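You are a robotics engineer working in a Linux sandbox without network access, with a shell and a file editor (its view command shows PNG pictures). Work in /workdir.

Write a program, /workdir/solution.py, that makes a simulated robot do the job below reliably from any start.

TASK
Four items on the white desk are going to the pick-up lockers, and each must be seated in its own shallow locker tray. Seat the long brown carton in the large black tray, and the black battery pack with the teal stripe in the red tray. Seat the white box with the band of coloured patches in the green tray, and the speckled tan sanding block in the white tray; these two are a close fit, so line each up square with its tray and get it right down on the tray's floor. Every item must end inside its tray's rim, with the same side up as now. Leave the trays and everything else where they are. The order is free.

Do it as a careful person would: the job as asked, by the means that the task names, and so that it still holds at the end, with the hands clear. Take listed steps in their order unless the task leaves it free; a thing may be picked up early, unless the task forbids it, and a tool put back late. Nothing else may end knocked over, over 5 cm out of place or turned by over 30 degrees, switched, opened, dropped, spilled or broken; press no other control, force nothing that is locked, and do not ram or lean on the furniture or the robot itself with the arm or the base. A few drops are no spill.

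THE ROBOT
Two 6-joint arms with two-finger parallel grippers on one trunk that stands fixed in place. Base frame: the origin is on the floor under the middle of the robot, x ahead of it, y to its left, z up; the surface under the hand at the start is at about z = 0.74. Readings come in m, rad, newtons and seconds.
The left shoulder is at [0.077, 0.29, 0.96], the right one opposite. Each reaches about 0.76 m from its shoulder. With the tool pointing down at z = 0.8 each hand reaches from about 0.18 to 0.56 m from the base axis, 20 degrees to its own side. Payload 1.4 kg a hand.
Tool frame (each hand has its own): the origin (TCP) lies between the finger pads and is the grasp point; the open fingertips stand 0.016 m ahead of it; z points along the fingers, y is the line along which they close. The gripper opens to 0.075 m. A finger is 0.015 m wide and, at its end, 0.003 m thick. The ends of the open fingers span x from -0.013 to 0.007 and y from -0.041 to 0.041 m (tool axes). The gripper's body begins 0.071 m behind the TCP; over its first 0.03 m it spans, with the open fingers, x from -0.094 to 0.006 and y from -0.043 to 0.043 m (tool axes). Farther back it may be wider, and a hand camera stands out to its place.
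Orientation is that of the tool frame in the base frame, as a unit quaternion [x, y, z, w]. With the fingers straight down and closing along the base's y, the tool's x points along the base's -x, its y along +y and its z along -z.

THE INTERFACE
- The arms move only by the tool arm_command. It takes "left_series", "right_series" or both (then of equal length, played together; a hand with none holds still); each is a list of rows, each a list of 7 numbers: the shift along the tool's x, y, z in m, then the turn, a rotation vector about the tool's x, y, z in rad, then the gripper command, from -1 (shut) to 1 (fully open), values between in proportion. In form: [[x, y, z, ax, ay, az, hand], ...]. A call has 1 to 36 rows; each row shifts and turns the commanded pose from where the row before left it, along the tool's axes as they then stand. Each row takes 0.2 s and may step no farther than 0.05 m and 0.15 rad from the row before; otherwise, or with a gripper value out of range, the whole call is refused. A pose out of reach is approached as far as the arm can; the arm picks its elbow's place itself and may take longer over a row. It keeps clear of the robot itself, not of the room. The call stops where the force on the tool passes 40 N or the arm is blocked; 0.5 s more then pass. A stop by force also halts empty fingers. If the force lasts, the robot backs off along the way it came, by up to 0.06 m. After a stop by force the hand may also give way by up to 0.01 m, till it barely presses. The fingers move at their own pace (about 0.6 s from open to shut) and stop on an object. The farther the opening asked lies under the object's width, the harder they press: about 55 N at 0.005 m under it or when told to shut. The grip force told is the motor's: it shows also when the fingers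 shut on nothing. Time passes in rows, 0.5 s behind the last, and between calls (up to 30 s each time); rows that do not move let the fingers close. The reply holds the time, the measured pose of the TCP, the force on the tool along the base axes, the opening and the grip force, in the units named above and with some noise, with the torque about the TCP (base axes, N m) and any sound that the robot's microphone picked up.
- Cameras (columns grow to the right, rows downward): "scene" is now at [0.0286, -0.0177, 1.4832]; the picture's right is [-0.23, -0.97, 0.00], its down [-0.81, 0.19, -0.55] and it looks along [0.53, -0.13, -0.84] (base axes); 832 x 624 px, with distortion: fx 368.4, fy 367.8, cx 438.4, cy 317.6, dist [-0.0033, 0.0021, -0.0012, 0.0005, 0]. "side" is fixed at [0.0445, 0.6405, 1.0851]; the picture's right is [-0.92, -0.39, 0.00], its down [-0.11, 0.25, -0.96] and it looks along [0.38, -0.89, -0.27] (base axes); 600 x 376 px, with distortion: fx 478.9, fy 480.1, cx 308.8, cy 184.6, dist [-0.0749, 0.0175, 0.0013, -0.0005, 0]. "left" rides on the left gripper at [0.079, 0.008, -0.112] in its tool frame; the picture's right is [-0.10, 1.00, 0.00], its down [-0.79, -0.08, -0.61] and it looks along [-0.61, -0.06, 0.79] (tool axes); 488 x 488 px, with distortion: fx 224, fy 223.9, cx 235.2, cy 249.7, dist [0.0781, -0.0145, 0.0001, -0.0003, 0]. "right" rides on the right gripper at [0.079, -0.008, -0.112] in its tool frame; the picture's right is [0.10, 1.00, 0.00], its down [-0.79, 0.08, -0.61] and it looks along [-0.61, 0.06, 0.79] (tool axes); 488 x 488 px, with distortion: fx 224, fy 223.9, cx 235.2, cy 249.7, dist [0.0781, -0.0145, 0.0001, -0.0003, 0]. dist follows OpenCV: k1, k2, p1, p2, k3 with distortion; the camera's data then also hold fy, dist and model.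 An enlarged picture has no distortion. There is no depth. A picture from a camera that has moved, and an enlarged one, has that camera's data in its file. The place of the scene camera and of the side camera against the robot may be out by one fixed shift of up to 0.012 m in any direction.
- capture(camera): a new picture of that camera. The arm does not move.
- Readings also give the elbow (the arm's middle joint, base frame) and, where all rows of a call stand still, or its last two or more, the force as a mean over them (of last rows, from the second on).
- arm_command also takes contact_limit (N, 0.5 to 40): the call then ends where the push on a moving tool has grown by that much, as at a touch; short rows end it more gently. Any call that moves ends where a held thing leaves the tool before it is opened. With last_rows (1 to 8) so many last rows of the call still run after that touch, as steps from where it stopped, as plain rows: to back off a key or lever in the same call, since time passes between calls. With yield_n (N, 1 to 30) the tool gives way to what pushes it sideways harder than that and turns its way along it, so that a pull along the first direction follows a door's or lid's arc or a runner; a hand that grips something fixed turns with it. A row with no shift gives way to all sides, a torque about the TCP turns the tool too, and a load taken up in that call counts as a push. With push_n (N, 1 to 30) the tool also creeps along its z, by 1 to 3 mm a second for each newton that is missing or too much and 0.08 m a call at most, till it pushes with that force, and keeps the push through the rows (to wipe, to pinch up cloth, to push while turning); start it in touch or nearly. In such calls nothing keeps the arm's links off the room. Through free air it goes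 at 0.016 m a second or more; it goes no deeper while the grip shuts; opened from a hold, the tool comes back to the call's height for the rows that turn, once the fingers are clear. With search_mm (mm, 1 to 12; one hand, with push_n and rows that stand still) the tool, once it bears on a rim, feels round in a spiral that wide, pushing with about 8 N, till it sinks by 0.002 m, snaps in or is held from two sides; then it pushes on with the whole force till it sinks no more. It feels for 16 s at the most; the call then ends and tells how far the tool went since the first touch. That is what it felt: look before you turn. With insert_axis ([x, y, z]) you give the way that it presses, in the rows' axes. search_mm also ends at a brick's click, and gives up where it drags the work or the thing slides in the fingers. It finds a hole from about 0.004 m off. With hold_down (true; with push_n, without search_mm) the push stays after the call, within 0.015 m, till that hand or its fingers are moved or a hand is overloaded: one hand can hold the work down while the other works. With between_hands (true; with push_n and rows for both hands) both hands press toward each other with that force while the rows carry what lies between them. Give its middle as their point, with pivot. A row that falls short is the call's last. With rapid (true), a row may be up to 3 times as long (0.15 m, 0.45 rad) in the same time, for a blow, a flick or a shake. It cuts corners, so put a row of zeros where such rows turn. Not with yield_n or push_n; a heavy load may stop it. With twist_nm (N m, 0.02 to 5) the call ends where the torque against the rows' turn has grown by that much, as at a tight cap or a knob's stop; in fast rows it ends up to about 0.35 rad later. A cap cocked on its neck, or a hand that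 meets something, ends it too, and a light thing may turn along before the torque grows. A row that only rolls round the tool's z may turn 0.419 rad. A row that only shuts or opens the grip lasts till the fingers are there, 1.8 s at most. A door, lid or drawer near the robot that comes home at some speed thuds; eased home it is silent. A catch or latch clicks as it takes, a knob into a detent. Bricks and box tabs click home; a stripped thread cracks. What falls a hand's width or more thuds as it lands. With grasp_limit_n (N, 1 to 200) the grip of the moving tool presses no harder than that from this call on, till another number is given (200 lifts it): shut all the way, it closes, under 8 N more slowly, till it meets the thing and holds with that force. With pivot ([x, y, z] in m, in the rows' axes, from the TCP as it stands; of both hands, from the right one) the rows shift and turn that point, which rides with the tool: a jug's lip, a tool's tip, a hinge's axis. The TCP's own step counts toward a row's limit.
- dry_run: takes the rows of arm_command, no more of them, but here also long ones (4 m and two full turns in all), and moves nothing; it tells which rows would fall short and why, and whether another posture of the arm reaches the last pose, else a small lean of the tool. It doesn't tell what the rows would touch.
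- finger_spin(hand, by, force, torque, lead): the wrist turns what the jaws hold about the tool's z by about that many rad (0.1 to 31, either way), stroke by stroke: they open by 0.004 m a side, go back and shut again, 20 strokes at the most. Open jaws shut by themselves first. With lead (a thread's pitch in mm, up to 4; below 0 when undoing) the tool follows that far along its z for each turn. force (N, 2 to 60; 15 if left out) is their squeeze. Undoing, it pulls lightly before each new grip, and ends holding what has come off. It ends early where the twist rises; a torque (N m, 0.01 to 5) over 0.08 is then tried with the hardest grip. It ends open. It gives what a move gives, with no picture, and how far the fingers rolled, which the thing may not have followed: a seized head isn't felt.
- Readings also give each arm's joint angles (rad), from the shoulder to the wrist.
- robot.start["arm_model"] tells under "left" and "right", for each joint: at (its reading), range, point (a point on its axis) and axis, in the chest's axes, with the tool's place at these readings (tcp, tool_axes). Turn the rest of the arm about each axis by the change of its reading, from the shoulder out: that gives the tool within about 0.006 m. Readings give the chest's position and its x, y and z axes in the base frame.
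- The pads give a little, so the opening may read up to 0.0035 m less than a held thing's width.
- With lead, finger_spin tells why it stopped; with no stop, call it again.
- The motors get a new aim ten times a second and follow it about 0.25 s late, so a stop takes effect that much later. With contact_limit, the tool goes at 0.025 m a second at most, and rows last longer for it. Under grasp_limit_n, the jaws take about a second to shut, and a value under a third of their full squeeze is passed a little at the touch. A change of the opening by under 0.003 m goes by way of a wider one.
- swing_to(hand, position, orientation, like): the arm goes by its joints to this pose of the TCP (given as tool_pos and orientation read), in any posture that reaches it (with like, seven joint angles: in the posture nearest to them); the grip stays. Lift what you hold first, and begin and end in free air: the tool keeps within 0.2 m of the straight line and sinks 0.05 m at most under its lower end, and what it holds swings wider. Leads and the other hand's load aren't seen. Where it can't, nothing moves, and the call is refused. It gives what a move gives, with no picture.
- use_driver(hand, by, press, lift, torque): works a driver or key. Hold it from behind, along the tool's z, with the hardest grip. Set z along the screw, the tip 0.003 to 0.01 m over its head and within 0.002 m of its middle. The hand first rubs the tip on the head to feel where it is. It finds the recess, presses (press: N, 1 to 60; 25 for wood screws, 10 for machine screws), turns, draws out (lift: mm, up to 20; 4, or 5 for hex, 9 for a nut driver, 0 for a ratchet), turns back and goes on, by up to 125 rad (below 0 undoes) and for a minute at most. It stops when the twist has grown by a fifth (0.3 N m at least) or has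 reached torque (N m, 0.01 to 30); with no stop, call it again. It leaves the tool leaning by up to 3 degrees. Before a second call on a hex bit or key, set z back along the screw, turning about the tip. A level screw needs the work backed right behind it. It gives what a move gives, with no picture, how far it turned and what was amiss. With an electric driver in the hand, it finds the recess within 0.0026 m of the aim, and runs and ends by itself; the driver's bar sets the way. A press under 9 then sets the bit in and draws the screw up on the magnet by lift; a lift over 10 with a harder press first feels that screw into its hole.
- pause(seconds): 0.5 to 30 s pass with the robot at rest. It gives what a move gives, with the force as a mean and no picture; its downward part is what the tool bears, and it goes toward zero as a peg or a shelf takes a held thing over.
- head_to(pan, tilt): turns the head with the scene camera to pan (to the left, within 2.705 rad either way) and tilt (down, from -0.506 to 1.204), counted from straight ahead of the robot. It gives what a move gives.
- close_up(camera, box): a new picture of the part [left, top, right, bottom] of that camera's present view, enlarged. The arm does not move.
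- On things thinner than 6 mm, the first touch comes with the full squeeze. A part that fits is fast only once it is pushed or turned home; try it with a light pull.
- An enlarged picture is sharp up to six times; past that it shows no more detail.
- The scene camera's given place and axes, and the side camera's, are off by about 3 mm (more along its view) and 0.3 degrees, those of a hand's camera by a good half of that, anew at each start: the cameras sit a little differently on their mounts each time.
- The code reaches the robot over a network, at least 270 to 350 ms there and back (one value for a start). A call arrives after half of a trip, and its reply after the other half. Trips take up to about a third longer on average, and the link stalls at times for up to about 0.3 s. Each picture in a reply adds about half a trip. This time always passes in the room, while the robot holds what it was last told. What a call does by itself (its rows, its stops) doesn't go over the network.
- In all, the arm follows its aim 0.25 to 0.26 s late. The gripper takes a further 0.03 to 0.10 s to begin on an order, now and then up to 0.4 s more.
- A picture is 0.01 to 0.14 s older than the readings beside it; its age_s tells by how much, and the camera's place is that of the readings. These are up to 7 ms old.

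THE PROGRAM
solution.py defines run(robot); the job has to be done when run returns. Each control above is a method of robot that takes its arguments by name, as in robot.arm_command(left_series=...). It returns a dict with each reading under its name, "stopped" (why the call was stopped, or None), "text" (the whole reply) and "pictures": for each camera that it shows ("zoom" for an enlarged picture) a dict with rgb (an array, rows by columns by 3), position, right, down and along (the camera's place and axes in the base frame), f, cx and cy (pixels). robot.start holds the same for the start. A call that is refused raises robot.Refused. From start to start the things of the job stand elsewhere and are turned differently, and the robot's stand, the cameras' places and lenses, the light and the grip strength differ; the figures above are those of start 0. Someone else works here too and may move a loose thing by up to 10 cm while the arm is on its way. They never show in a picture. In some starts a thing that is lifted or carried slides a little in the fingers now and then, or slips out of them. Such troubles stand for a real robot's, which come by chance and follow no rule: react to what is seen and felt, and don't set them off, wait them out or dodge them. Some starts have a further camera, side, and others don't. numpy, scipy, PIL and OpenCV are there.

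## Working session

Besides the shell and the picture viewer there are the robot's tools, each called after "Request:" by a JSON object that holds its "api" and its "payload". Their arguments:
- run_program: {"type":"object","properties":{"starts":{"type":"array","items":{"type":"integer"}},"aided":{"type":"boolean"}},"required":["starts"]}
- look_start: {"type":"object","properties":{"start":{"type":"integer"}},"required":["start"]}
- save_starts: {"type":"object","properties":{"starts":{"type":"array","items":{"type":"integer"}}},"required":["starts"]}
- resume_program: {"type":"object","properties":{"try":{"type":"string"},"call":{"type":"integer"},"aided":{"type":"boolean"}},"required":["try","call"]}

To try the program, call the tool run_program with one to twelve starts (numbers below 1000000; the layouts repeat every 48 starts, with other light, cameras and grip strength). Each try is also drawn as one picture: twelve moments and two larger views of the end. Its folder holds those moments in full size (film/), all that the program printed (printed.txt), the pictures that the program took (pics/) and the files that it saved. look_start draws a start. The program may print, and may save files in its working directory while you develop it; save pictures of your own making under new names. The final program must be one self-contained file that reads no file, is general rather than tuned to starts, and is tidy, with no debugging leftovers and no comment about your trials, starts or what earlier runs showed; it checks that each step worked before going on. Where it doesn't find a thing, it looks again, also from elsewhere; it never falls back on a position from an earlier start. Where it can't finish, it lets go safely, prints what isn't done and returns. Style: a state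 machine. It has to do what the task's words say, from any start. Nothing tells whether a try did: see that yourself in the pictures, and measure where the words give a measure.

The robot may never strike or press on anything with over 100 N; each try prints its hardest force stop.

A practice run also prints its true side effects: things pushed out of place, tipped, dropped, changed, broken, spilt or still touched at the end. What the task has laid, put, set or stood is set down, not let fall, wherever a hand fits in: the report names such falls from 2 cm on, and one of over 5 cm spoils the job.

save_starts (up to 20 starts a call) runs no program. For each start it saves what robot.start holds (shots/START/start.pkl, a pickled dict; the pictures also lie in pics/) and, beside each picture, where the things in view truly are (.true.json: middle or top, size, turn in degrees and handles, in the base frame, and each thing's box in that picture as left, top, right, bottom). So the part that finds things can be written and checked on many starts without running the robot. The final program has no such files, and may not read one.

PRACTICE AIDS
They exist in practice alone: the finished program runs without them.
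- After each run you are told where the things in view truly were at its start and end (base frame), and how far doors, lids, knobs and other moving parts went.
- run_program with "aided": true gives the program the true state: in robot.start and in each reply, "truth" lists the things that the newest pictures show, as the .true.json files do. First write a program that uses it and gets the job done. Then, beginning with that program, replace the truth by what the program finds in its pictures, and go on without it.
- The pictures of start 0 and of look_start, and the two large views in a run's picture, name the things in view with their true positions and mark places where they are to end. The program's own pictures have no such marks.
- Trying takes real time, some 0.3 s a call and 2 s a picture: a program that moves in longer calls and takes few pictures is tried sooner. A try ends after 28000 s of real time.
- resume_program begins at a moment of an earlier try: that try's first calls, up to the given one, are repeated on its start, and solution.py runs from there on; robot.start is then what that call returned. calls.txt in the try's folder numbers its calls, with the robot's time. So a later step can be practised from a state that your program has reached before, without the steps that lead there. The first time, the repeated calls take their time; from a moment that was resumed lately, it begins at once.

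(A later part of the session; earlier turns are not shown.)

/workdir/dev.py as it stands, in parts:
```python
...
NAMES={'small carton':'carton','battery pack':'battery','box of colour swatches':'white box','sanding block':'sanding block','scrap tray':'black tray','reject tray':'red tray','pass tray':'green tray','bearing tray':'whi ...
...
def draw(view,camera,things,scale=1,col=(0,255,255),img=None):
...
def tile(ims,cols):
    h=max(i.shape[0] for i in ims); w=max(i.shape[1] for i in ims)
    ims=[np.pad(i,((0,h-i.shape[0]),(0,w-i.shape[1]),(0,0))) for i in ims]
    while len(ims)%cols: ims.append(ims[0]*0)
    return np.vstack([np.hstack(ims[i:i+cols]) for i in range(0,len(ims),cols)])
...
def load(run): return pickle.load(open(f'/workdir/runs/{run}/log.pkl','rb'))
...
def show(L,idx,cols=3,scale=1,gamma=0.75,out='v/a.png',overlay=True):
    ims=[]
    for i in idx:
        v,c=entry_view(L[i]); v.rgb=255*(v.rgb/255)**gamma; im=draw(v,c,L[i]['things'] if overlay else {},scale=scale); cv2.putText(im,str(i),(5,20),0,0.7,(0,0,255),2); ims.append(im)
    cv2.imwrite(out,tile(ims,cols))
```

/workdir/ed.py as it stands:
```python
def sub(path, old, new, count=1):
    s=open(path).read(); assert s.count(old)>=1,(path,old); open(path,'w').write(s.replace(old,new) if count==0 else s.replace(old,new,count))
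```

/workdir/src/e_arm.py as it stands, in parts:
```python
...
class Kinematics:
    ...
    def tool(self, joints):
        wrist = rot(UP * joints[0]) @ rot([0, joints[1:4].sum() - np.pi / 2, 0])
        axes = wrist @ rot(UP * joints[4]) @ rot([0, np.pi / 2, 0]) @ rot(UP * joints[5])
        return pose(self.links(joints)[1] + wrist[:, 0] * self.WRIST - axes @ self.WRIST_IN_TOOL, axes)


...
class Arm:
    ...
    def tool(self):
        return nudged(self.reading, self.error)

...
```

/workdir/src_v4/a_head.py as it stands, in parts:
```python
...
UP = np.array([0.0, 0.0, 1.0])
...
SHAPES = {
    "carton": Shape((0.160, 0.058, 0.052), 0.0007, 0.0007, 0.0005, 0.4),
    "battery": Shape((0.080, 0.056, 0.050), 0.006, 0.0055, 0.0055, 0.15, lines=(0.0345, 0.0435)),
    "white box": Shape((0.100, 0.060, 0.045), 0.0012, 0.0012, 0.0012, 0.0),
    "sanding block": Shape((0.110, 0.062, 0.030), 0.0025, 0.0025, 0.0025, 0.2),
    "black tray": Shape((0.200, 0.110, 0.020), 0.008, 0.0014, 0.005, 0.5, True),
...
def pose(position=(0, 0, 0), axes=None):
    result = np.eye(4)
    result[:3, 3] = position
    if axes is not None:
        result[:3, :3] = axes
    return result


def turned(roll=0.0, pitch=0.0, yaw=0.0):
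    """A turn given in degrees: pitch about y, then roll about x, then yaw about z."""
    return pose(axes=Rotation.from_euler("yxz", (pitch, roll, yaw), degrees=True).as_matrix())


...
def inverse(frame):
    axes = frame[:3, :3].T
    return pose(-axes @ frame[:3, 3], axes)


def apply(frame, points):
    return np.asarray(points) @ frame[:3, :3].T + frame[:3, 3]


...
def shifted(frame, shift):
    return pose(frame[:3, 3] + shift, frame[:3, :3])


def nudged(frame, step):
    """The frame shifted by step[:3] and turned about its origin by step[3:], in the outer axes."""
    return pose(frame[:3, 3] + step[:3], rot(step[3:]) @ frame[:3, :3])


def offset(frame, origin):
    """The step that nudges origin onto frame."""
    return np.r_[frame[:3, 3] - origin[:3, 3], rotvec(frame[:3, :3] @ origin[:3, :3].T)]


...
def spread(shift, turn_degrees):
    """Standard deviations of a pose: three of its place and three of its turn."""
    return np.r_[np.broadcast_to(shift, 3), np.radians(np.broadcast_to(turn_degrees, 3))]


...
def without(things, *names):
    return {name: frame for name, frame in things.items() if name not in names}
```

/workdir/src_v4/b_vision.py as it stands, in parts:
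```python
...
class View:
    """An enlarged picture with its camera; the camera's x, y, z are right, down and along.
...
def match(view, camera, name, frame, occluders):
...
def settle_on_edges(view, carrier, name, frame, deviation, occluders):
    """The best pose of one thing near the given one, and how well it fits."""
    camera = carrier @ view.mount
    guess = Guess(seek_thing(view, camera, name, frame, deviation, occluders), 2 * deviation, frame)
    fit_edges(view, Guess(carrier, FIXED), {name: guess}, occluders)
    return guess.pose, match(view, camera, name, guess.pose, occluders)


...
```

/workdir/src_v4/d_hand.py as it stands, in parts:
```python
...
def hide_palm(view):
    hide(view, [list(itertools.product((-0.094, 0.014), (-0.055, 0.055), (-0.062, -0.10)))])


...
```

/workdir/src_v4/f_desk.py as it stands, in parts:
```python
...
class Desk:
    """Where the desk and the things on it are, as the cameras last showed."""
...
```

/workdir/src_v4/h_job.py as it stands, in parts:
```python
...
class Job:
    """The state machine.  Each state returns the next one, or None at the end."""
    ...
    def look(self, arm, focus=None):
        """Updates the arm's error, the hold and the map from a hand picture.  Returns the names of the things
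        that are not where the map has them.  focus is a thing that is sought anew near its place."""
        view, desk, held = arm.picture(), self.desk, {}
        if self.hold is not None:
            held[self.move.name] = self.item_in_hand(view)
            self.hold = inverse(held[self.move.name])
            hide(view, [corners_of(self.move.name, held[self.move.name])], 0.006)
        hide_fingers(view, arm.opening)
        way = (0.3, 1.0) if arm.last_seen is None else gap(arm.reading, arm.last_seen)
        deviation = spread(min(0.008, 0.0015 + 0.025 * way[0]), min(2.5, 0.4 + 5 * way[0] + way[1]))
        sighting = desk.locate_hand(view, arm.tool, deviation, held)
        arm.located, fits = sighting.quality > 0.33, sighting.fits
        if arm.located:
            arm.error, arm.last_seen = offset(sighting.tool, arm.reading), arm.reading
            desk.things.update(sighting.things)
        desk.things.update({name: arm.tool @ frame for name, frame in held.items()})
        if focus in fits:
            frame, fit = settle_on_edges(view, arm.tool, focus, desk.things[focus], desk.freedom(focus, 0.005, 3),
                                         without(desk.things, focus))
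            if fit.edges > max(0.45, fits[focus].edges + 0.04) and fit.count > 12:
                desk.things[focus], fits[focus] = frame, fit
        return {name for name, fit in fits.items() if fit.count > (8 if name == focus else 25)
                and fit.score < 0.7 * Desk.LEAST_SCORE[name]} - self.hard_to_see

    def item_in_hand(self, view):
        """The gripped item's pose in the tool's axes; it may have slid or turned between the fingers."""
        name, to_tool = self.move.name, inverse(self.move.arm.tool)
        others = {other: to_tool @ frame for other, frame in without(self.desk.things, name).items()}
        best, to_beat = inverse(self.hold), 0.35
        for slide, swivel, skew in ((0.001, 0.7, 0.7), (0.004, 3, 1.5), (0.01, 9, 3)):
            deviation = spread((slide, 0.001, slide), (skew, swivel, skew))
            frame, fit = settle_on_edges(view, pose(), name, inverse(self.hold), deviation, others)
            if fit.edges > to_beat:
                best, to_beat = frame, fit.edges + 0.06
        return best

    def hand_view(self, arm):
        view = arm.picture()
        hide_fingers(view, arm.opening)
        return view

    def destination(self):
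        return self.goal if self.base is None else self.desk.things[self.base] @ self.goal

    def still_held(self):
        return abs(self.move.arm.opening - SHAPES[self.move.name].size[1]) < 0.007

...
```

View /workdir/v/a.png

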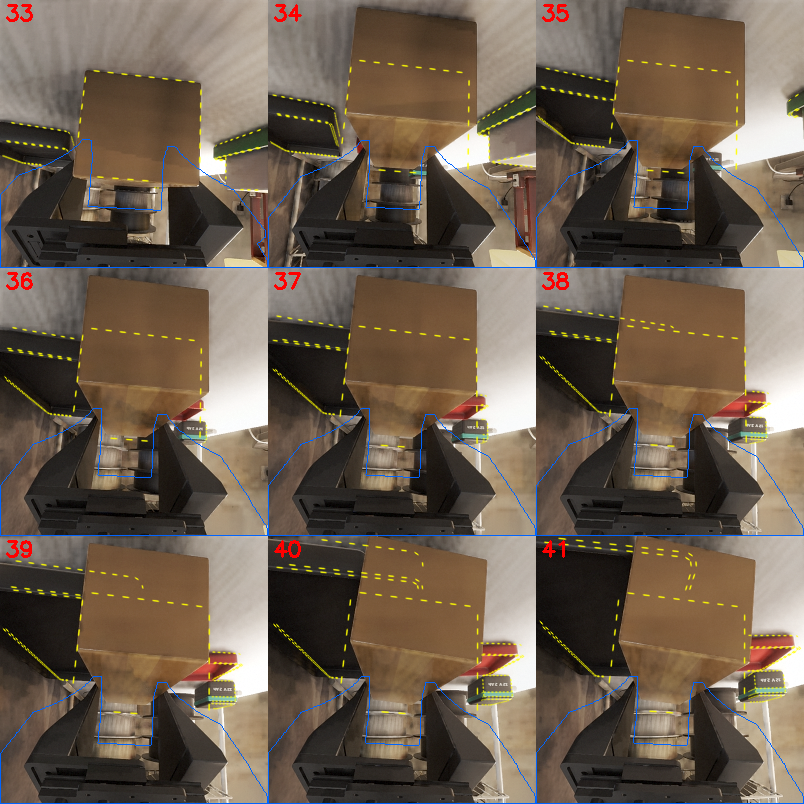

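```bash
cd /workdir && cat rl.py && cat > ih.py <<'E'
from dev import *
import sys
# in-hand fit: logged pictures, with the expected hold moved as if the item had slid
class A: pass
def job_for(e,hold):
    j=Job.__new__(Job); j.desk=Desk(); j.desk.things=dict(e['before']['things']); j.desk.corner=e['corner']
    a=A(); a.tool=nudged(e['reading'],e['before']['error']); a.opening=e['opening']
    j.move=A(); j.move.name=e['name']; j.move.arm=a; j.hold=hold
    v=View(e['pic'],e['mount']); v.camera=a.tool@e['mount']; hide_palm(v)
    return j,v
if __name__=='__main__':
  for d in sorted(glob.glob(f'runs/{sys.argv[1]}/log.pkl')):
    L=pickle.load(open(d,'rb')); o=[]
    for i,e in enumerate(L):
        if e['kind']!='look' or e['before']['hold'] is None: continue
        j,v=job_for(e,e['before']['hold']); n=e['name']
        f=inverse(e['hold']); others={k:inverse(j.move.arm.tool)@x for k,x in without(j.desk.things,n).items()}
        m=match(v,v.mount,n,f,others)
        T=[t for t in e['truth'] or [] if NAMES.get(t['name'])==n and 'centre' in t]
        dz=(apply(e['things'][n],UP*SHAPES[n].size[2]/2)[2]-T[0]['centre'][2])*1000 if T else np.nan
        o.append(f'{i}{n[0]}:{m.edges:.2f}/{m.count:.0f}/{dz:.0f}')
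    print(d.split('/')[1],' '.join(o))
E
python ih.py '013*'
```

```text
# replay looks offline with the current source: python rl.py run idx...
from dev import *
import sys
class FakeArm:
    pass
def replay(e):
    b=e['before']; J=Job.__new__(Job); J.desk=Desk(); J.desk.corner=e['corner']; J.desk.things=dict(b['things']); J.hard_to_see=set(b['hard']); J.hold=b['hold']
    a=Arm.__new__(Arm); a.side=e['side']; a.error=b['error'].copy(); a.last_seen=b['last_seen']; a.mount=e['mount']
    a.reply={a.side+'_orientation':Rotation.from_matrix(e['reading'][:3,:3]).as_quat(),a.side+'_tool_pos':e['reading'][:3,3],a.side+'_grip_width':e['opening']}
    def picture():
        v=View(e['pic'],a.mount); v.camera=a.tool@a.mount; hide_palm(v); return v
    a.picture=picture; J.move=Move(e['name'],a,None,None,None,0)
    miss=J.look(a,e['focus']); return J,a,miss
if __name__=='__main__':
    np.set_printoptions(precision=1)
    for run in sys.argv[1].split(','):
        L=load(run); idx=[int(x) for x in sys.argv[2:]] or range(len(L)); n=0
        for i in idx:
            e=L[i]
            if e['kind']!='look': continue
            J,a,m=replay(e); d=a.error-e['error']; c=a.error-e['before']['error']; n+=1
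            if len(sys.argv)>2 or np.abs(d[:3]).max()>.0015 or np.abs(d[3:]).max()>.012 or not a.located: print(run,i,e['name'],'held' if e['hold'] is not None else '',a.located,'vs old',d[:3]*1000,np.degrees(d[3:]),'vs before',c[:3]*1000,np.degrees(c[3:]),m)
        print(run,n,'looks')
013_start1 7w:0.74/59/-1 8w:0.76/62/-1 9w:0.75/62/-1 10w:0.76/62/-2 11w:0.77/62/-1 12w:0.76/62/-1 13w:0.77/54/-2 19s:0.68/55/1 20s:0.68/55/-0 21s:0.67/55/-1 22s:0.68/55/-2 23s:0.68/55/-1 24s:0.65/55/-2 25s:0.65/55/-2 26s:0.65/55/-2 27s:0.60/55/-2 28s:0.63/47/-2 34c:0.14/40/23 35c:0.12/40/23 36c:0.14/41/21 37c:0.38/29/23 38c:0.39/29/21 39c:0.42/29/21 40c:0.13/29/22 41c:0.09/29/22 42c:0.11/29/21 67b:0.68/47/1 82b:0.69/47/0 83b:0.70/47/1 84b:0.68/47/1 85b:0.69/47/0 86b:0.67/47/-0 87b:0.68/47/-1 88b:0.68/47/-1 89b:0.65/47/-1 90b:0.61/37/-1
013_start14 4w:0.71/62/0 5w:0.78/62/-1 6w:0.77/62/-2 7w:0.74/62/-2 8w:0.75/62/-2 9w:0.75/62/-1 10w:0.75/62/-1 11w:0.75/62/-1 17s:0.62/55/1 18s:0.63/53/-1 19s:0.59/55/-2 20s:0.55/54/-2 21s:0.68/54/-0 22s:0.62/55/-1 23s:0.66/55/-2 24s:0.69/55/-2 25s:0.66/55/-2 26s:0.64/55/-1 27s:0.67/55/-1 28s:0.67/55/0 29s:0.64/55/0 30s:0.64/47/-2 36c:0.72/63/-2 37c:0.76/63/-2 38c:0.74/63/-3 39c:0.77/63/-1 40c:0.75/63/-2 41c:0.76/63/-2 42c:0.69/63/-4 48b:0.66/47/-1 49b:0.70/47/-1 50b:0.67/47/-0 51b:0.70/47/-0 52b:0.70/47/-0 53b:0.72/47/-0 54b:0.69/47/-1 55b:0.66/47/-1 56b:0.65/47/-1 57b:0.66/47/-0 58b:0.68/47/-1 59b:0.64/47/-1 60b:0.67/37/-2
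013_start15 7w:0.70/62/-1 8w:0.72/62/-1 9w:0.72/62/-1 10w:0.71/62/-1 11w:0.68/62/-1 12w:0.65/62/-2 13w:0.68/62/-1 14w:0.68/62/0 15w:0.65/62/-1 21s:0.60/54/2 22s:0.63/54/2 23s:0.63/55/2 24s:0.60/55/3 25s:0.64/55/1 26s:0.66/55/1 27s:0.64/55/2 28s:0.63/55/1 29s:0.63/55/1 30s:0.63/55/1 36c:0.61/81/-1 37c:0.63/81/-2 38c:0.62/81/-2 39c:0.62/81/-3 40c:0.63/81/-3 41c:0.66/81/-1 42c:0.63/81/-0 43c:0.63/81/-0 44c:0.65/81/0 50b:0.66/46/1 51b:0.67/46/1 52b:0.66/46/0 53b:0.63/46/1 54b:0.64/46/1 55b:0.61/46/2 56b:0.64/46/0 57b:0.62/46/-0 58b:0.62/46/-0 59b:0.60/46/0 60b:0.63/46/-0 61b:0.60/46/0 62b:0.59/46/0 63b:0.54/46/1
013_start17 4w:0.69/62/0 5w:0.75/62/-1 6w:0.74/62/-1 7w:0.67/62/-1 8w:0.66/62/-1 9w:0.68/62/-0 10w:0.70/62/-0 11w:0.69/62/-1 12w:0.68/54/-1 18s:0.58/55/-1 19s:0.64/54/-1 20s:0.59/55/-2 21s:0.61/55/-2 22s:0.62/55/-1 23s:0.59/55/-1 24s:0.62/55/-3 25s:0.59/55/-3 26s:0.59/55/-3 27s:0.58/47/-1 33c:0.67/63/-1 34c:0.71/63/-1 35c:0.70/81/-1 36c:0.72/81/-1 37c:0.73/81/-0 38c:0.72/81/-4 39c:0.71/81/-0 40c:0.72/81/-1 41c:0.71/81/-0 47b:0.62/47/2 48b:0.68/47/1 49b:0.68/47/-2 50b:0.66/47/-1 51b:0.69/47/-2 52b:0.69/47/-1 53b:0.65/47/-1 54b:0.66/47/-0 55b:0.66/47/-0 56b:0.64/47/-0 57b:0.61/47/-1 58b:0.62/47/-1 59b:0.63/47/-1 60b:0.63/47/-1 61b:0.61/41/-1
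013_start18 4w:0.72/61/-0 5w:0.77/62/-1 6w:0.72/62/-1 7w:0.74/62/-1 8w:0.72/62/-1 9w:0.72/62/-1 10w:0.72/62/-2 11w:0.76/62/-1 12w:0.74/62/-1 13w:0.71/54/-1 19s:0.65/54/-0 20s:0.68/54/-2 21s:0.67/55/-1 22s:0.65/55/-2 23s:0.58/55/-1 24s:0.62/55/-1 25s:0.57/55/-1 26s:0.62/55/-1 27s:0.61/55/-1 28s:0.63/47/-2 34c:0.70/81/-0 35c:0.67/81/-1 36c:0.70/81/-2 37c:0.73/81/-1 38c:0.72/81/-3 39c:0.71/81/-2 40c:0.70/81/-3 41c:0.67/81/-1 42c:0.69/81/-1 43c:0.67/81/-1 44c:0.67/81/-1 53b:0.64/39/2 54b:0.70/39/1 55b:0.69/39/0 56b:0.75/40/1 57b:0.74/40/0 58b:0.73/39/0 59b:0.71/40/0 60b:0.69/40/1 61b:0.68/40/2 62b:0.67/40/1 63b:0.61/40/2
013_start19 4w:0.67/62/-1 5w:0.69/62/-2 6w:0.66/62/-2 7w:0.69/62/-2 8w:0.66/62/-2 9w:0.69/62/-2 10w:0.67/62/-1 19s:0.16/40/-1 20s:0.24/33/-2 21s:0.25/32/-1 22s:0.20/35/-1 23s:0.12/42/-2 24s:0.15/39/-2 25s:0.41/43/3 26s:0.40/45/4 27s:0.46/47/5 28s:0.51/47/4 29s:0.51/44/5 30s:0.51/43/4 31s:0.45/45/3 32s:0.49/45/2 33s:0.47/46/2 34s:0.49/43/3 35s:0.37/49/-8 36s:0.40/47/-7 37s:0.43/46/-5 38s:0.41/46/-7 39s:0.44/46/-7 40s:0.43/46/-8 41s:0.44/51/-7 42s:0.51/54/0 43s:0.02/46/-6 49s:0.68/55/1 50s:0.65/55/-1 51s:0.60/55/-1 52s:0.61/55/-0 53s:0.64/55/2 54s:0.70/55/2 60c:0.66/63/-1 61c:0.71/63/-0 62c:0.72/63/-3 63c:0.70/63/-2 64c:0.70/63/-2 65c:0.69/63/-3 66c:0.69/63/-2 67c:0.67/62/-2 73b:0.48/69/4 74b:0.52/68/4 75b:0.55/66/4 76b:0.64/65/-0 77b:0.62/64/-0 78b:0.63/64/0 79b:0.62/64/1 80b:0.62/64/1 81b:0.64/64/-1 82b:0.54/63/-1
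013_start7 4w:0.77/54/-1 5w:0.76/62/-0 6w:0.75/62/0 7w:0.71/62/-1 8w:0.76/62/-2 9w:0.76/62/-2 10w:0.72/62/-2 11w:0.69/62/-1 12w:0.72/62/-1 13w:0.75/54/-1 19s:0.60/17/3 20s:0.77/17/2 21s:0.76/17/1 22s:0.76/17/1 23s:0.75/17/0 24s:0.74/17/2 25s:0.69/17/0 26s:0.70/17/-0 27s:0.66/17/-1 28s:0.60/22/-1 29s:0.58/22/0 30s:0.57/22/0 31s:0.64/22/-0 32s:0.61/22/-0 33s:0.66/12/-0 39c:0.69/65/-1 40c:0.74/65/0 41c:0.73/65/-1 42c:0.74/65/1 43c:0.73/65/-2 44c:0.70/65/-2 45c:0.70/65/-2 46c:0.70/65/-1 52b:0.51/61/2 53b:0.62/62/1 54b:0.63/62/0 55b:0.64/61/-1 56b:0.58/61/-0 57b:0.63/60/-0 58b:0.58/60/-0 59b:0.62/60/-1 60b:0.51/60/0 61b:0.56/52/0
013_start9 7w:0.71/62/-1 8w:0.79/62/-0 9w:0.80/62/0 10w:0.77/62/-1 11w:0.77/62/-0 12w:0.76/62/-0 13w:0.78/62/-0 14w:0.77/62/-1 15w:0.69/52/0 21s:0.68/55/1 22s:0.68/55/1 23s:0.69/55/2 24s:0.69/55/3 25s:0.63/55/2 26s:0.63/55/2 27s:0.64/55/2 28s:0.64/55/2 29s:0.64/55/1 30s:0.60/55/1 31s:0.65/47/-2 37c:0.71/71/-1 38c:0.73/71/-1 39c:0.78/71/-2 40c:0.75/71/-1 41c:0.73/71/-2 42c:0.74/71/-1 43c:0.73/71/-2 44c:0.65/71/-1 50b:0.62/47/1 51b:0.66/47/3 52b:0.68/46/1 53b:0.62/46/-1 54b:0.64/46/-0 55b:0.59/47/-0 56b:0.62/46/-0 57b:0.63/47/-1 58b:0.61/47/-1 59b:0.61/47/-1
```

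```bash
cd /workdir && python - <<'E'
from dev import *
L=load('013_start19')
show(L,[17,18,19,20,23,25,28,34,35,40,42,43],4,0.5)
E
awk '/choose/{c++} c>=2&&c<=3' runs/013_start19/out.txt | grep -v ' mv ' | cut -c1-250 | head -120
```

```text
[70 t=118] choose 
   plan sanding block left lean -15 along 0 z 34 skew 10 spare 13 cost 11.4 
[70 t=118] approach sanding block
   look#13 q=0.68 err [-8.4  6.7  5.8]mm [-1.3 -2.   2.1]d bary:0.72/18 sack:0.75/37
      lag [ 0.4 -1.4 -8.6] F [2.2, -0.6, 2.0] w 0.075
   plan sanding block left lean -15 along -42 z 34 skew 16 spare 8 cost 26.9 
[77 t=138] descend sanding block
   look#14 q=0.68 err [-9.3  6.   7. ]mm [-1.5 -1.6  2.1]d bary:0.79/34 sack:0.65/31
      lag [ 1.1 -0.8  5.6] F [3.5, -0.8, -0.3] w 0.075
[90 t=157] recover sanding block
[91 t=159] withdraw sanding block
[101 t=173] survey 
   search#15 gray:0.51 reay:0.65 blay:0.49 caon:0.73 bary:0.75 sack:0.65(MOVED 10) whay:0.66 whox:0.80
   seated ['white box'] unseen [] hard set()
[104 t=181] choose 
   plan sanding block left lean 50 along 42 z 32 skew 16 spare 18 cost 17.9 
[104 t=181] approach sanding block
   look#16 q=0.63 err [-11.3   4.7   7.7]mm [-1.3 -1.2  1.4]d reay:0.67/75 blay:0.42/93 caon:0.71/38 bary:0.78/83 sack:0.78/25
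      lag [-1.  -0.8 -7.9] F [1.2, -0.2, 1.5] w 0.075
   plan sanding block left lean 45 along 42 z 32 skew 16 spare 11 cost 20.1 
[111 t=200] descend sanding block
   look#17 q=0.70 err [-10.3   8.1   7.4]mm [-1.4 -1.3  1.7]d reay:0.67/34 blay:0.64/25 caon:0.70/31 bary:0.75/70 sack:0.76/36
      lag [ -2.8  -0.6 -11.9] F [-3.3, 1.2, 0.9] w 0.075
   look#18 q=0.68 err [-10.8   7.2   6.9]mm [-1.2 -1.1  1.7]d reay:0.71/35 caon:0.81/14 bary:0.77/32 sack:0.57/26
      lag [ 1.6 -0.6  5.5] F [-0.2, 0.2, -0.6] w 0.075
[129 t=226] grasp sanding block
   width 0.0636 35.6
[131 t=228] lift sanding block
   look#19 q=0.66 err [-12.3   6.5   6.7]mm [-1.1 -1.1  1.6]d reay:0.62/25 blay:0.75/20 caon:0.65/33 bary:0.67/37
      lag [ 5.1 -1.2 17.9] F [4.6, -0.4, -2.6] w 0.0636 hold [42.7 -0.  37.5] d [-0. -0. -0.]mm [0. 0. 0.]d
[134 t=231] route sanding block
   look#20 q=0.56 err [-10.7   7.2   7.4]mm [-1.5 -1.4  2. ]d reay:0.79/20 blay:0.50/74 caon:0.71/22 bary:0.55/15
      lag [ 1.9 -2.8 11.8] F [7.8, -1.6, -1.7] w 0.0636 hold [42.7 -0.  37.5] d [-0. -0. -0.]mm [0. 0. 0.]d
   look#21 q=0.53 err [-11.    6.1   8.7]mm [-1.6 -1.4  2. ]d reay:0.75/20 blay:0.45/67 caon:0.65/20 bary:0.61/15
      lag [ 2.7 -3.6 10.6] F [6.6, -1.0, -2.1] w 0.0636 hold [42.7 -0.  37.5] d [-0. -0. -0.]mm [0. 0. 0.]d
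   look#22 q=0.49 err [-11.2   5.3   8.5]mm [-1.9 -1.6  1.9]d reay:0.65/25 blay:0.38/51 bary:0.71/18
      lag [ 2.7 -3.8 11. ] F [6.2, -0.4, -1.4] w 0.0636 hold [42.7 -0.  37.5] d [-0. -0. -0.]mm [0. 0. 0.]d
   look#23 q=0.48 err [-12.5   5.8   8.1]mm [-2.4 -1.9  1.3]d reay:0.54/35 blay:0.28/22 bary:0.69/21
      lag [ 1.9 -2.7  9.5] F [4.6, -1.4, -1.7] w 0.0636 hold [42.7 -0.  37.5] d [-0. -0. -0.]mm [0. 0. 0.]d
   look#24 q=0.70 err [-11.9   5.4   8.1]mm [-2.7 -1.9  1.9]d reay:0.76/51 bary:0.70/21
      lag [ 2.2 -3.   9.1] F [3.7, -2.3, -2.7] w 0.0635 hold [42.7 -0.  37.5] d [-0. -0. -0.]mm [0. 0. 0.]d
   look#25 q=0.68 err [-11.9   4.8   8.2]mm [-2.9 -1.9  1.8]d reay:0.71/65 bary:0.78/18
      lag [ 1.5 -3.4  8.7] F [3.0, -0.7, -1.8] w 0.0635 hold [43.   1.5 35.7] d [ 0.4  1.5 -1.8]mm [ 4.3 -4.7  3.2]d
   look#26 q=0.69 err [-12.    5.2   8.4]mm [-3.2 -2.   1.4]d reay:0.72/115 bary:0.67/15
      lag [-0.8 -1.7  5.2] F [3.8, -1.6, -2.2] w 0.0635 hold [42.6  1.  35.8] d [-0.5 -0.4  0.1]mm [0.3 0.1 0.1]d
   look#27 q=0.66 err [-11.2   4.4   7.6]mm [-3.4 -1.8  1.4]d reay:0.69/91
      lag [-0.1 -2.4  5.8] F [3.3, -1.6, -1.5] w 0.0635 hold [41.6  0.5 35.6] d [-1.  -0.6 -0.2]mm [ 1.5 -0.3 -0.2]d
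   look#28 q=0.68 err [-9.6  3.8  6.5]mm [-3.7 -2.   1.4]d reay:0.73/68
      lag [-1.4 -0.2  4.6] F [2.6, -1.4, -3.3] w 0.0635 hold [41.9  0.8 35.9] d [0.3 0.3 0.3]mm [-0.6 -0.1  0.1]d | in tray [12.7 -2.3 43.5] yaw -7.6 h [46.2 40.4 38.5 32.7] true-mine [ 2.1  6.  -4.4]
[167 t=279] align sanding block
   look#29 q=0.70 err [-9.   3.1  5.9]mm [-4.  -1.8  1.4]d reay:0.77/57
      lag [-1.9 -1.4  4.7] F [2.6, -1.4, -2.7] w 0.0635 hold [42.8  1.4 35.8] d [ 0.9  0.7 -0.1]mm [-0.8 -0.2 -0.4]d | in tray [-3.1 -1.6 43.7] yaw -3.1 h [47.2 41.6 37.9 32.3] true-mine [ 1.8  6.3 -4.6]
   look#30 q=0.73 err [-10.    1.2   6.2]mm [-3.8 -2.1  1.6]d reay:0.81/30 whox:0.78/9
      lag [ 2.3 -2.  -1.2] F [-1.8, 2.2, 2.2] w 0.0635 hold [42.4  1.2 35.8] d [-0.4 -0.2  0. ]mm [ 0.3 -0.6 -0.3]d | in tray [-1.4 -1.  26.6] yaw 0.6 h [22.8 22.9 22.3 22.4] true-mine [ 1.4  9.  -3.6]
[175 t=288] tuck_in sanding block
   look#31 q=0.73 err [-10.    1.3   5.9]mm [-3.9 -2.2  1.6]d reay:0.83/33 whox:0.78/11
      lag [-10.4   2.9 -16.6] F [-0.4, 0.5, 6.2] w 0.0634 hold [40.8  0.6 36.2] d [-1.6 -0.6  0.4]mm [ 0.4 -0.5  0.6]d | in tray [ 2.2 -0.1 19.7] yaw -0.3 h [21.8 21.3 10.1  9.7] true-mine [ 0.2  7.  -2.6]
   look#32 q=0.72 err [-9.5  1.9  6.3]mm [-3.8 -2.2  1.9]d reay:0.83/27 whox:0.82/9
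      lag [-19.5   5.2 -23.3] F [-1.7, 0.5, 6.7] w 0.0634 hold [40.4  0.7 36.2] d [-0.4  0.2 -0.1]mm [ 0.1 -0.3 -0. ]d | in tray [ 8.5 -1.5 19.3] yaw 0.3 h [20.9 21.   9.6  9.7] true-mine [-1.   6.4 -2.2]
   look#33 q=0.73 err [-8.1  2.7  7.1]mm [-3.7 -2.2  2.2]d reay:0.82/26 whox:0.83/9
      lag [-32.    8.2 -30.6] F [1.2, 0.3, 7.4] w 0.0634 hold [40.6  0.5 36.2] d [ 0.2 -0.2  0. ]mm [0.1 0.2 0.9]d | in tray [ 9.3 -1.4 19.5] yaw -0.4 h [20.7 20.2 10.7 10.3] true-mine [-1.6  6.3 -2.4]
   look#34 q=0.71 err [-7.9  2.8  7.5]mm [-3.7 -2.4  2.2]d reay:0.82/22 whox:0.78/9
      lag [-40.4   9.  -36.4] F [1.8, 2.0, 9.3] w 0.0634 hold [41.6  0.4 36.1] d [ 1.  -0.1 -0.1]mm [ 0.2  0.1 -0.4]d | in tray [ 7.1 -2.7 20.4] yaw 0.9 h [22.3 21.7 11.2 10.5] true-mine [ 0.4  7.5 -3.4]
[199 t=319] lower sanding block
   look#35 q=0.66 err [-7.9  2.1  8.4]mm [-4.1 -2.6  1.8]d gray:0.60/15 bary:0.90/10 whox:0.81/11
      lag [-46.1  12.3 -47.9] F [-0.1, 1.3, 14.6] w 0.0634 hold [37.2  0.9 38.1] d [-4.5  0.6  2. ]mm [1.5 3.6 1.7]d | in tray [18.3 -3.3  9.6] yaw -1.2 h [ 0.4 -1.1 12.2 10.8] true-mine [-7.7  6.9  7.5]
   look#36 q=0.62 err [-7.8  2.   8.9]mm [-4.3 -2.8  1.5]d gray:0.55/18 bary:0.88/11 whox:0.80/10
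      lag [-57.6  14.6 -53.4] F [0.6, 2.0, 14.3] w 0.0634 hold [37.3 -0.1 38.6] d [ 0.1 -1.1  0.5]mm [0.8 1.7 2.6]d | in tray [17.6 -1.8  9.3] yaw -2.1 h [ 0.3 -0.9 11.4 10.2] true-mine [-7.1  3.4  6.8]
   look#37 q=0.56 err [-7.6  1.9  8.6]mm [-4.2 -3.   1.4]d gray:0.51/17 bary:0.82/13 whox:0.65/11
      lag [-63.2  18.7 -58.4] F [-0.5, 2.3, 17.6] w 0.0634 hold [37.2 -0.7 38.8] d [-0.1 -0.6  0.1]mm [0.2 0.6 1.8]d | in tray [18.4 -3.5  9.9] yaw 0.4 h [ 1.7  0.6 11.1 10. ] true-mine [-7.1  1.2  5.2]
[213 t=342] align sanding block
   look#38 q=0.53 err [-8.9 -0.2  4. ]mm [-3.7 -2.2  2.1]d gray:0.48/25 reay:0.79/13 whay:0.65/22 whox:0.71/11
      lag [ 4.3 -3.3  8.9] F [-0.4, -0.4, -3.2] w 0.0634 hold [37.1  0.  38.7] d [-0.1  0.8 -0.1]mm [-0.3 -0.6  0.1]d | in tray [-7.1  4.1 11.6] yaw 0.1 h [ 9.6 11.4  3.8  5.6] true-mine [-8.7  2.4  7.4]
   look#39 q=0.60 err [-9.1  0.4  4.9]mm [-3.7 -2.   1.7]d gray:0.50/23 reay:0.74/14 whox:0.70/13
      lag [ 1.3 -1.1  6.2] F [1.8, -0.1, -1.7] w 0.0634 hold [36.9 -0.3 38.7] d [-0.2 -0.4  0. ]mm [ 0.1 -0.1 -0.1]d | in tray [-1.4  1.4 28.2] yaw -0.1 h [24.9 24.8 23.6 23.6] true-mine [-8.8  2.6  6.8]
[217 t=346] tuck_in sanding block
   look#40 q=0.58 err [-9.  -0.7  4.5]mm [-3.7 -2.1  1.5]d gray:0.49/27 reay:0.78/21 whox:0.69/14
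      lag [-0.9  0.4 -3.5] F [-0.5, -0.3, 0.7] w 0.0634 hold [37.2 -0.4 38.8] d [ 0.3 -0.1  0.1]mm [-0.1  0.5 -0.1]d | in tray [-5.6 -0.7 14.5] yaw -0.0 h [17.2 17.1  4.   3.9] true-mine [-8.2  2.7  7.6]
   look#41 q=0.55 err [-9.4 -0.6  4.9]mm [-3.5 -2.1  1.5]d gray:0.47/24 reay:0.73/15 whox:0.69/13
      lag [ 0.8 -1.  -1.3] F [-2.4, 1.2, 0.5] w 0.0634 hold [35.  -0.1 39. ] d [-2.2  0.3  0.2]mm [-0.1 -0.9  0.7]d | in tray [ 3.3  1.  15.6] yaw -0.5 h [18.9 19.1  4.2  4.3] true-mine [-9.3  2.1  6.5]
[225 t=357] lower sanding block
   look#42 q=0.49 err [-9.3  1.5  6.2]mm [-3.1 -1.8  1.5]d gray:0.54/25 whay:0.43/15 whox:0.69/11
      lag [ 0.9 -2.1  4.2] F [1.8, -2.2, -0.7] w 0.0634 hold [37.8 -1.7 36.8] d [ 2.8 -1.6 -2.2]mm [-0.3 -5.6 -0.4]d | in tray [-5.2  2.7 12.2] yaw 0.2 h [13.7 14.6  1.8  2.6] true-mine [-5.5  0.4 -0.1]
   look#43 q=0.46 err [-9.7  1.5  6.6]mm [-3.6 -2.1  1.2]d gray:0.57/23 bary:0.59/11 whay:0.19/11
      lag [-4.9 -1.6 -7.8] F [-1.2, 1.0, 4.4] w 0.0632 hold [37.8 -1.7 36.8] d [ 0. -0. -0.]mm [0. 0. 0.]d | in tray [3.1 3.5 4.6] yaw -0.3 h [-0.6  0.2  1.   1.8] true-mine [-6.9 -1.3  6.4]
[231 t=367] release sanding block
[236 t=376] inspect sanding block
   look#44 q=0.62 err [-8.5  1.3  4.8]mm [-4.  -2.2  0.8]d gray:0.46/12 bary:0.78/43 sack:0.79/27 whay:0.58/17 whox:0.82/8
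      lag [ 0.4 -1.7  6. ] F [1.2, 0.6, -1.9] w 0.075 | in tray [-2.9  2.7  8.6] yaw -0.6 h [11.6 11.5 -2.3 -2.4] true-mine [-1.9 -0.7  1.5]
[239 t=379] survey 
   search#45 gray:0.49 reay:0.65 blay:0.46 caon:0.73 bary:0.74 sack:0.62 whay:0.75 whox:0.78
   seated ['white box'] unseen [] hard set()
```

View /workdir/v/a.png

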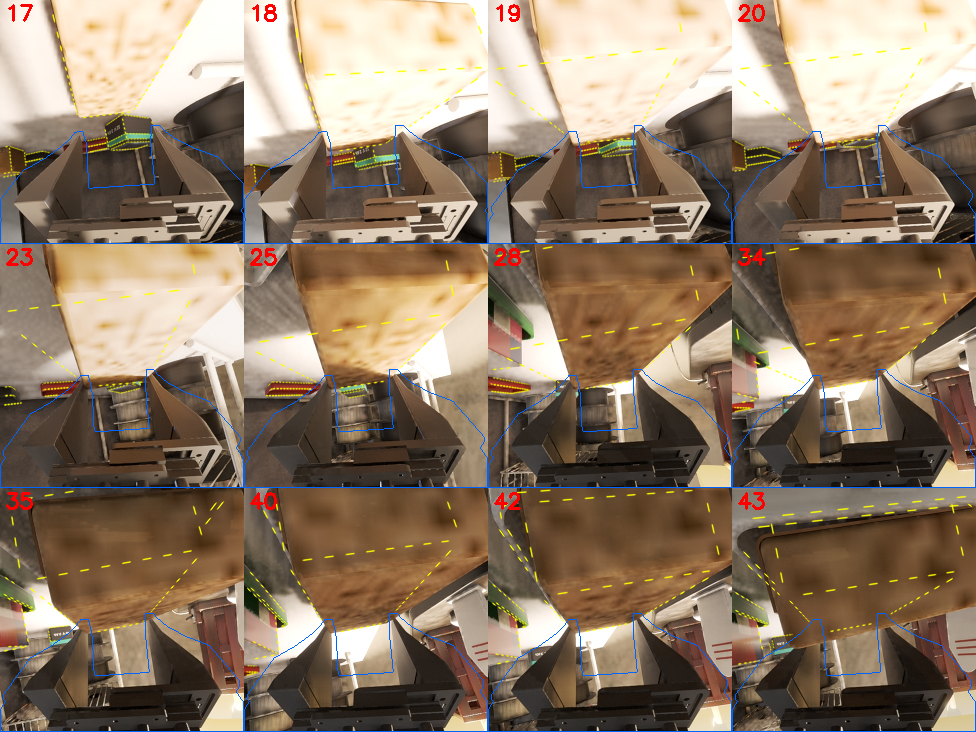

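```bash
cd /workdir && python - <<'E'
from ed import sub
s=open('src/h_job.py').read()
a=s.index('    def item_in_hand(self, view):'); b=s.index('    def hand_view(self, arm):')
s=s[:a]+'''    def item_in_hand(self, view):
        """The gripped item's pose in the tool's axes, and whether the picture bears it out.
        The item may have slid down or turned between the fingers, or sit askew."""
        name, to_tool = self.move.name, inverse(self.move.arm.tool)
        others = {other: to_tool @ frame for other, frame in without(self.desk.things, name).items()}
        expected, near, far = inverse(self.hold), spread(0.001, 0.7), spread((0.004, 0.0015, 0.004), (2.5, 4, 2.5))
        slides = [shifted(turned(pitch=swivel) @ expected, -drop * to_tool[:3, 2])
                  for drop in (0.0, 0.011, 0.022, 0.033) for swivel in (0, -11, 11)]
        twists = [turned(roll, 0, yaw) @ expected for roll in (0, -8, 8) for yaw in (0, -8, 8) if roll or yaw]
        best, to_beat = expected, 0.35
        for starts, deviation in (([expected], near), ([expected], far), (slides + twists, far)):
            frame, fit = max((settle_on_edges(view, pose(), name, start, deviation, others) for start in starts),
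                             key=lambda found: found[1].certainty)
            if deviation is far:
                frame, fit = settle_on_edges(view, pose(), name, frame, 2 * near, others)
            if fit.edges > to_beat:
                best, to_beat = frame, fit.edges + 0.06
            if deviation is far and to_beat > 0.59:
                break
        return best, to_beat > 0.5

'''+s[b:]
open('src/h_job.py','w').write(s)
sub('src/h_job.py','held[self.move.name] = self.item_in_hand(view)','held[self.move.name], self.hold_seen = self.item_in_hand(view)')
E
cat > ih2.py <<'E'
from ih import *
np.set_printoptions(precision=1)
def real(run,idx,chain=False):
    L=load(run); hold=None; ims=[]
    for i in idx:
        e=L[i]
        if e['kind']!='look' or e['before']['hold'] is None: continue
        if hold is None or not chain: hold=e['before']['hold']
        j,v=job_for(e,hold); n=e['name']; t=time.time(); f,ok=j.item_in_hand(v); t=time.time()-t
        m=match(v,v.mount,n,f,{})
        T=[t for t in e['truth'] or [] if NAMES.get(t['name'])==n and 'centre' in t]
        w=nudged(e['reading'],e['error'])@f
        d=(apply(w,UP*SHAPES[n].size[2]/2)-T[0]['centre'])*1000 if T else np.nan
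        o=offset(inverse(f),hold)
        print(run,i,n,ok,f'{m.edges:.2f}/{m.colour:.2f}/{m.count:.0f}',d,'change',o[:3]*1000,np.degrees(o[3:]),f'{t:.1f}s'); hold=inverse(f)
        v.rgb=255*(v.rgb/255)**.8; im=draw(v,v.mount,{n:f},scale=0.5); cv2.putText(im,str(i),(5,20),0,0.7,(0,0,255),2); ims.append(im)
    return ims
if __name__=='__main__':
    ims=real('013_start1',[34,35,38,41])+real('013_start19',[19,20,23,25,28,34,35,40,42,43,73,74])
    cv2.imwrite('v/a.png',tile(ims,4))
E
python ih2.py
```

```text
013_start1 34 carton True 0.72/1.00/77 [ 5.1 -3.5  0.3] change [ 5.3 -1.7 22.6] [ 0.2  0.5 -0.2] 0.6s
013_start1 35 carton True 0.70/1.00/76 [ 5.1 -1.8  0.4] change [ 5.2 -1.7 22.6] [ 0.1  0.5 -0.4] 0.6s
013_start1 38 carton True 0.69/0.98/77 [ 3.   6.4 -4.9] change [ 0.  -0.9 26.6] [-0.4 -0.  -1. ] 0.6s
013_start1 41 carton True 0.70/0.76/76 [-0.2  4.3 -5. ] change [ 1.  -0.8 27.1] [-3.5  0.2  0.7] 0.6s
013_start19 19 sanding block False 0.43/0.56/34 [ -4.4   5.  -14.3] change [ 9.6  1.1 -2. ] [ 0.2 18.8  6.6] 0.5s
013_start19 20 sanding block True 0.49/0.95/47 [-3.2 -0.5 -0.4] change [-5.9  0.3  0.6] [ 2.4 -1.7 13. ] 0.5s
013_start19 23 sanding block True 0.53/0.46/42 [-7.   6.5 -4.6] change [2.8 2.5 1.5] [-1.6  2.3 12.3] 0.5s
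013_start19 25 sanding block True 0.66/0.71/43 [-6.5  5.9 -2.2] change [ 2.2 -1.2 -1.1] [ 7.1  1.6 12.1] 0.5s
013_start19 28 sanding block True 0.79/0.67/42 [-4.9  7.  -1.8] change [ 4.1 -1.5  0.8] [0.7 6.1 9.7] 0.5s
013_start19 34 sanding block True 0.70/0.73/43 [-5.1  6.  -0.6] change [ 4.7 -1.7  0.2] [1.2 4.9 8.3] 0.5s
013_start19 35 sanding block True 0.56/0.80/48 [-2.9  5.5 -1.3] change [ 0.7 -1.8 -0. ] [ 1.9 -3.2  7.2] 0.5s
013_start19 40 sanding block True 0.72/0.58/44 [-4.1  5.7  0. ] change [ 7.7 -1.1 -2.4] [-0.4 -4.6  1.6] 0.1s
013_start19 42 sanding block True 0.66/0.62/46 [-2.4  5.1  0.4] change [ 6.7 -1.4 -2.4] [-0.6 -5.3  0.1] 0.1s
013_start19 43 sanding block True 0.58/0.39/20 [-3.2  4.3  1.6] change [ 4.1  1.6 -3.4] [ 2.8 -6.2  0.3] 0.1s
013_start19 73 battery True 0.57/1.00/65 [-4.   6.7  2. ] change [ 0.3 -0.4  0.6] [ 8.2 -0.5  2.4] 0.1s
013_start19 74 battery True 0.52/0.96/68 [-3.9  5.1  4.2] change [ 1.8 -0.4 -0.6] [1.4 0.3 3.4] 0.6s
```

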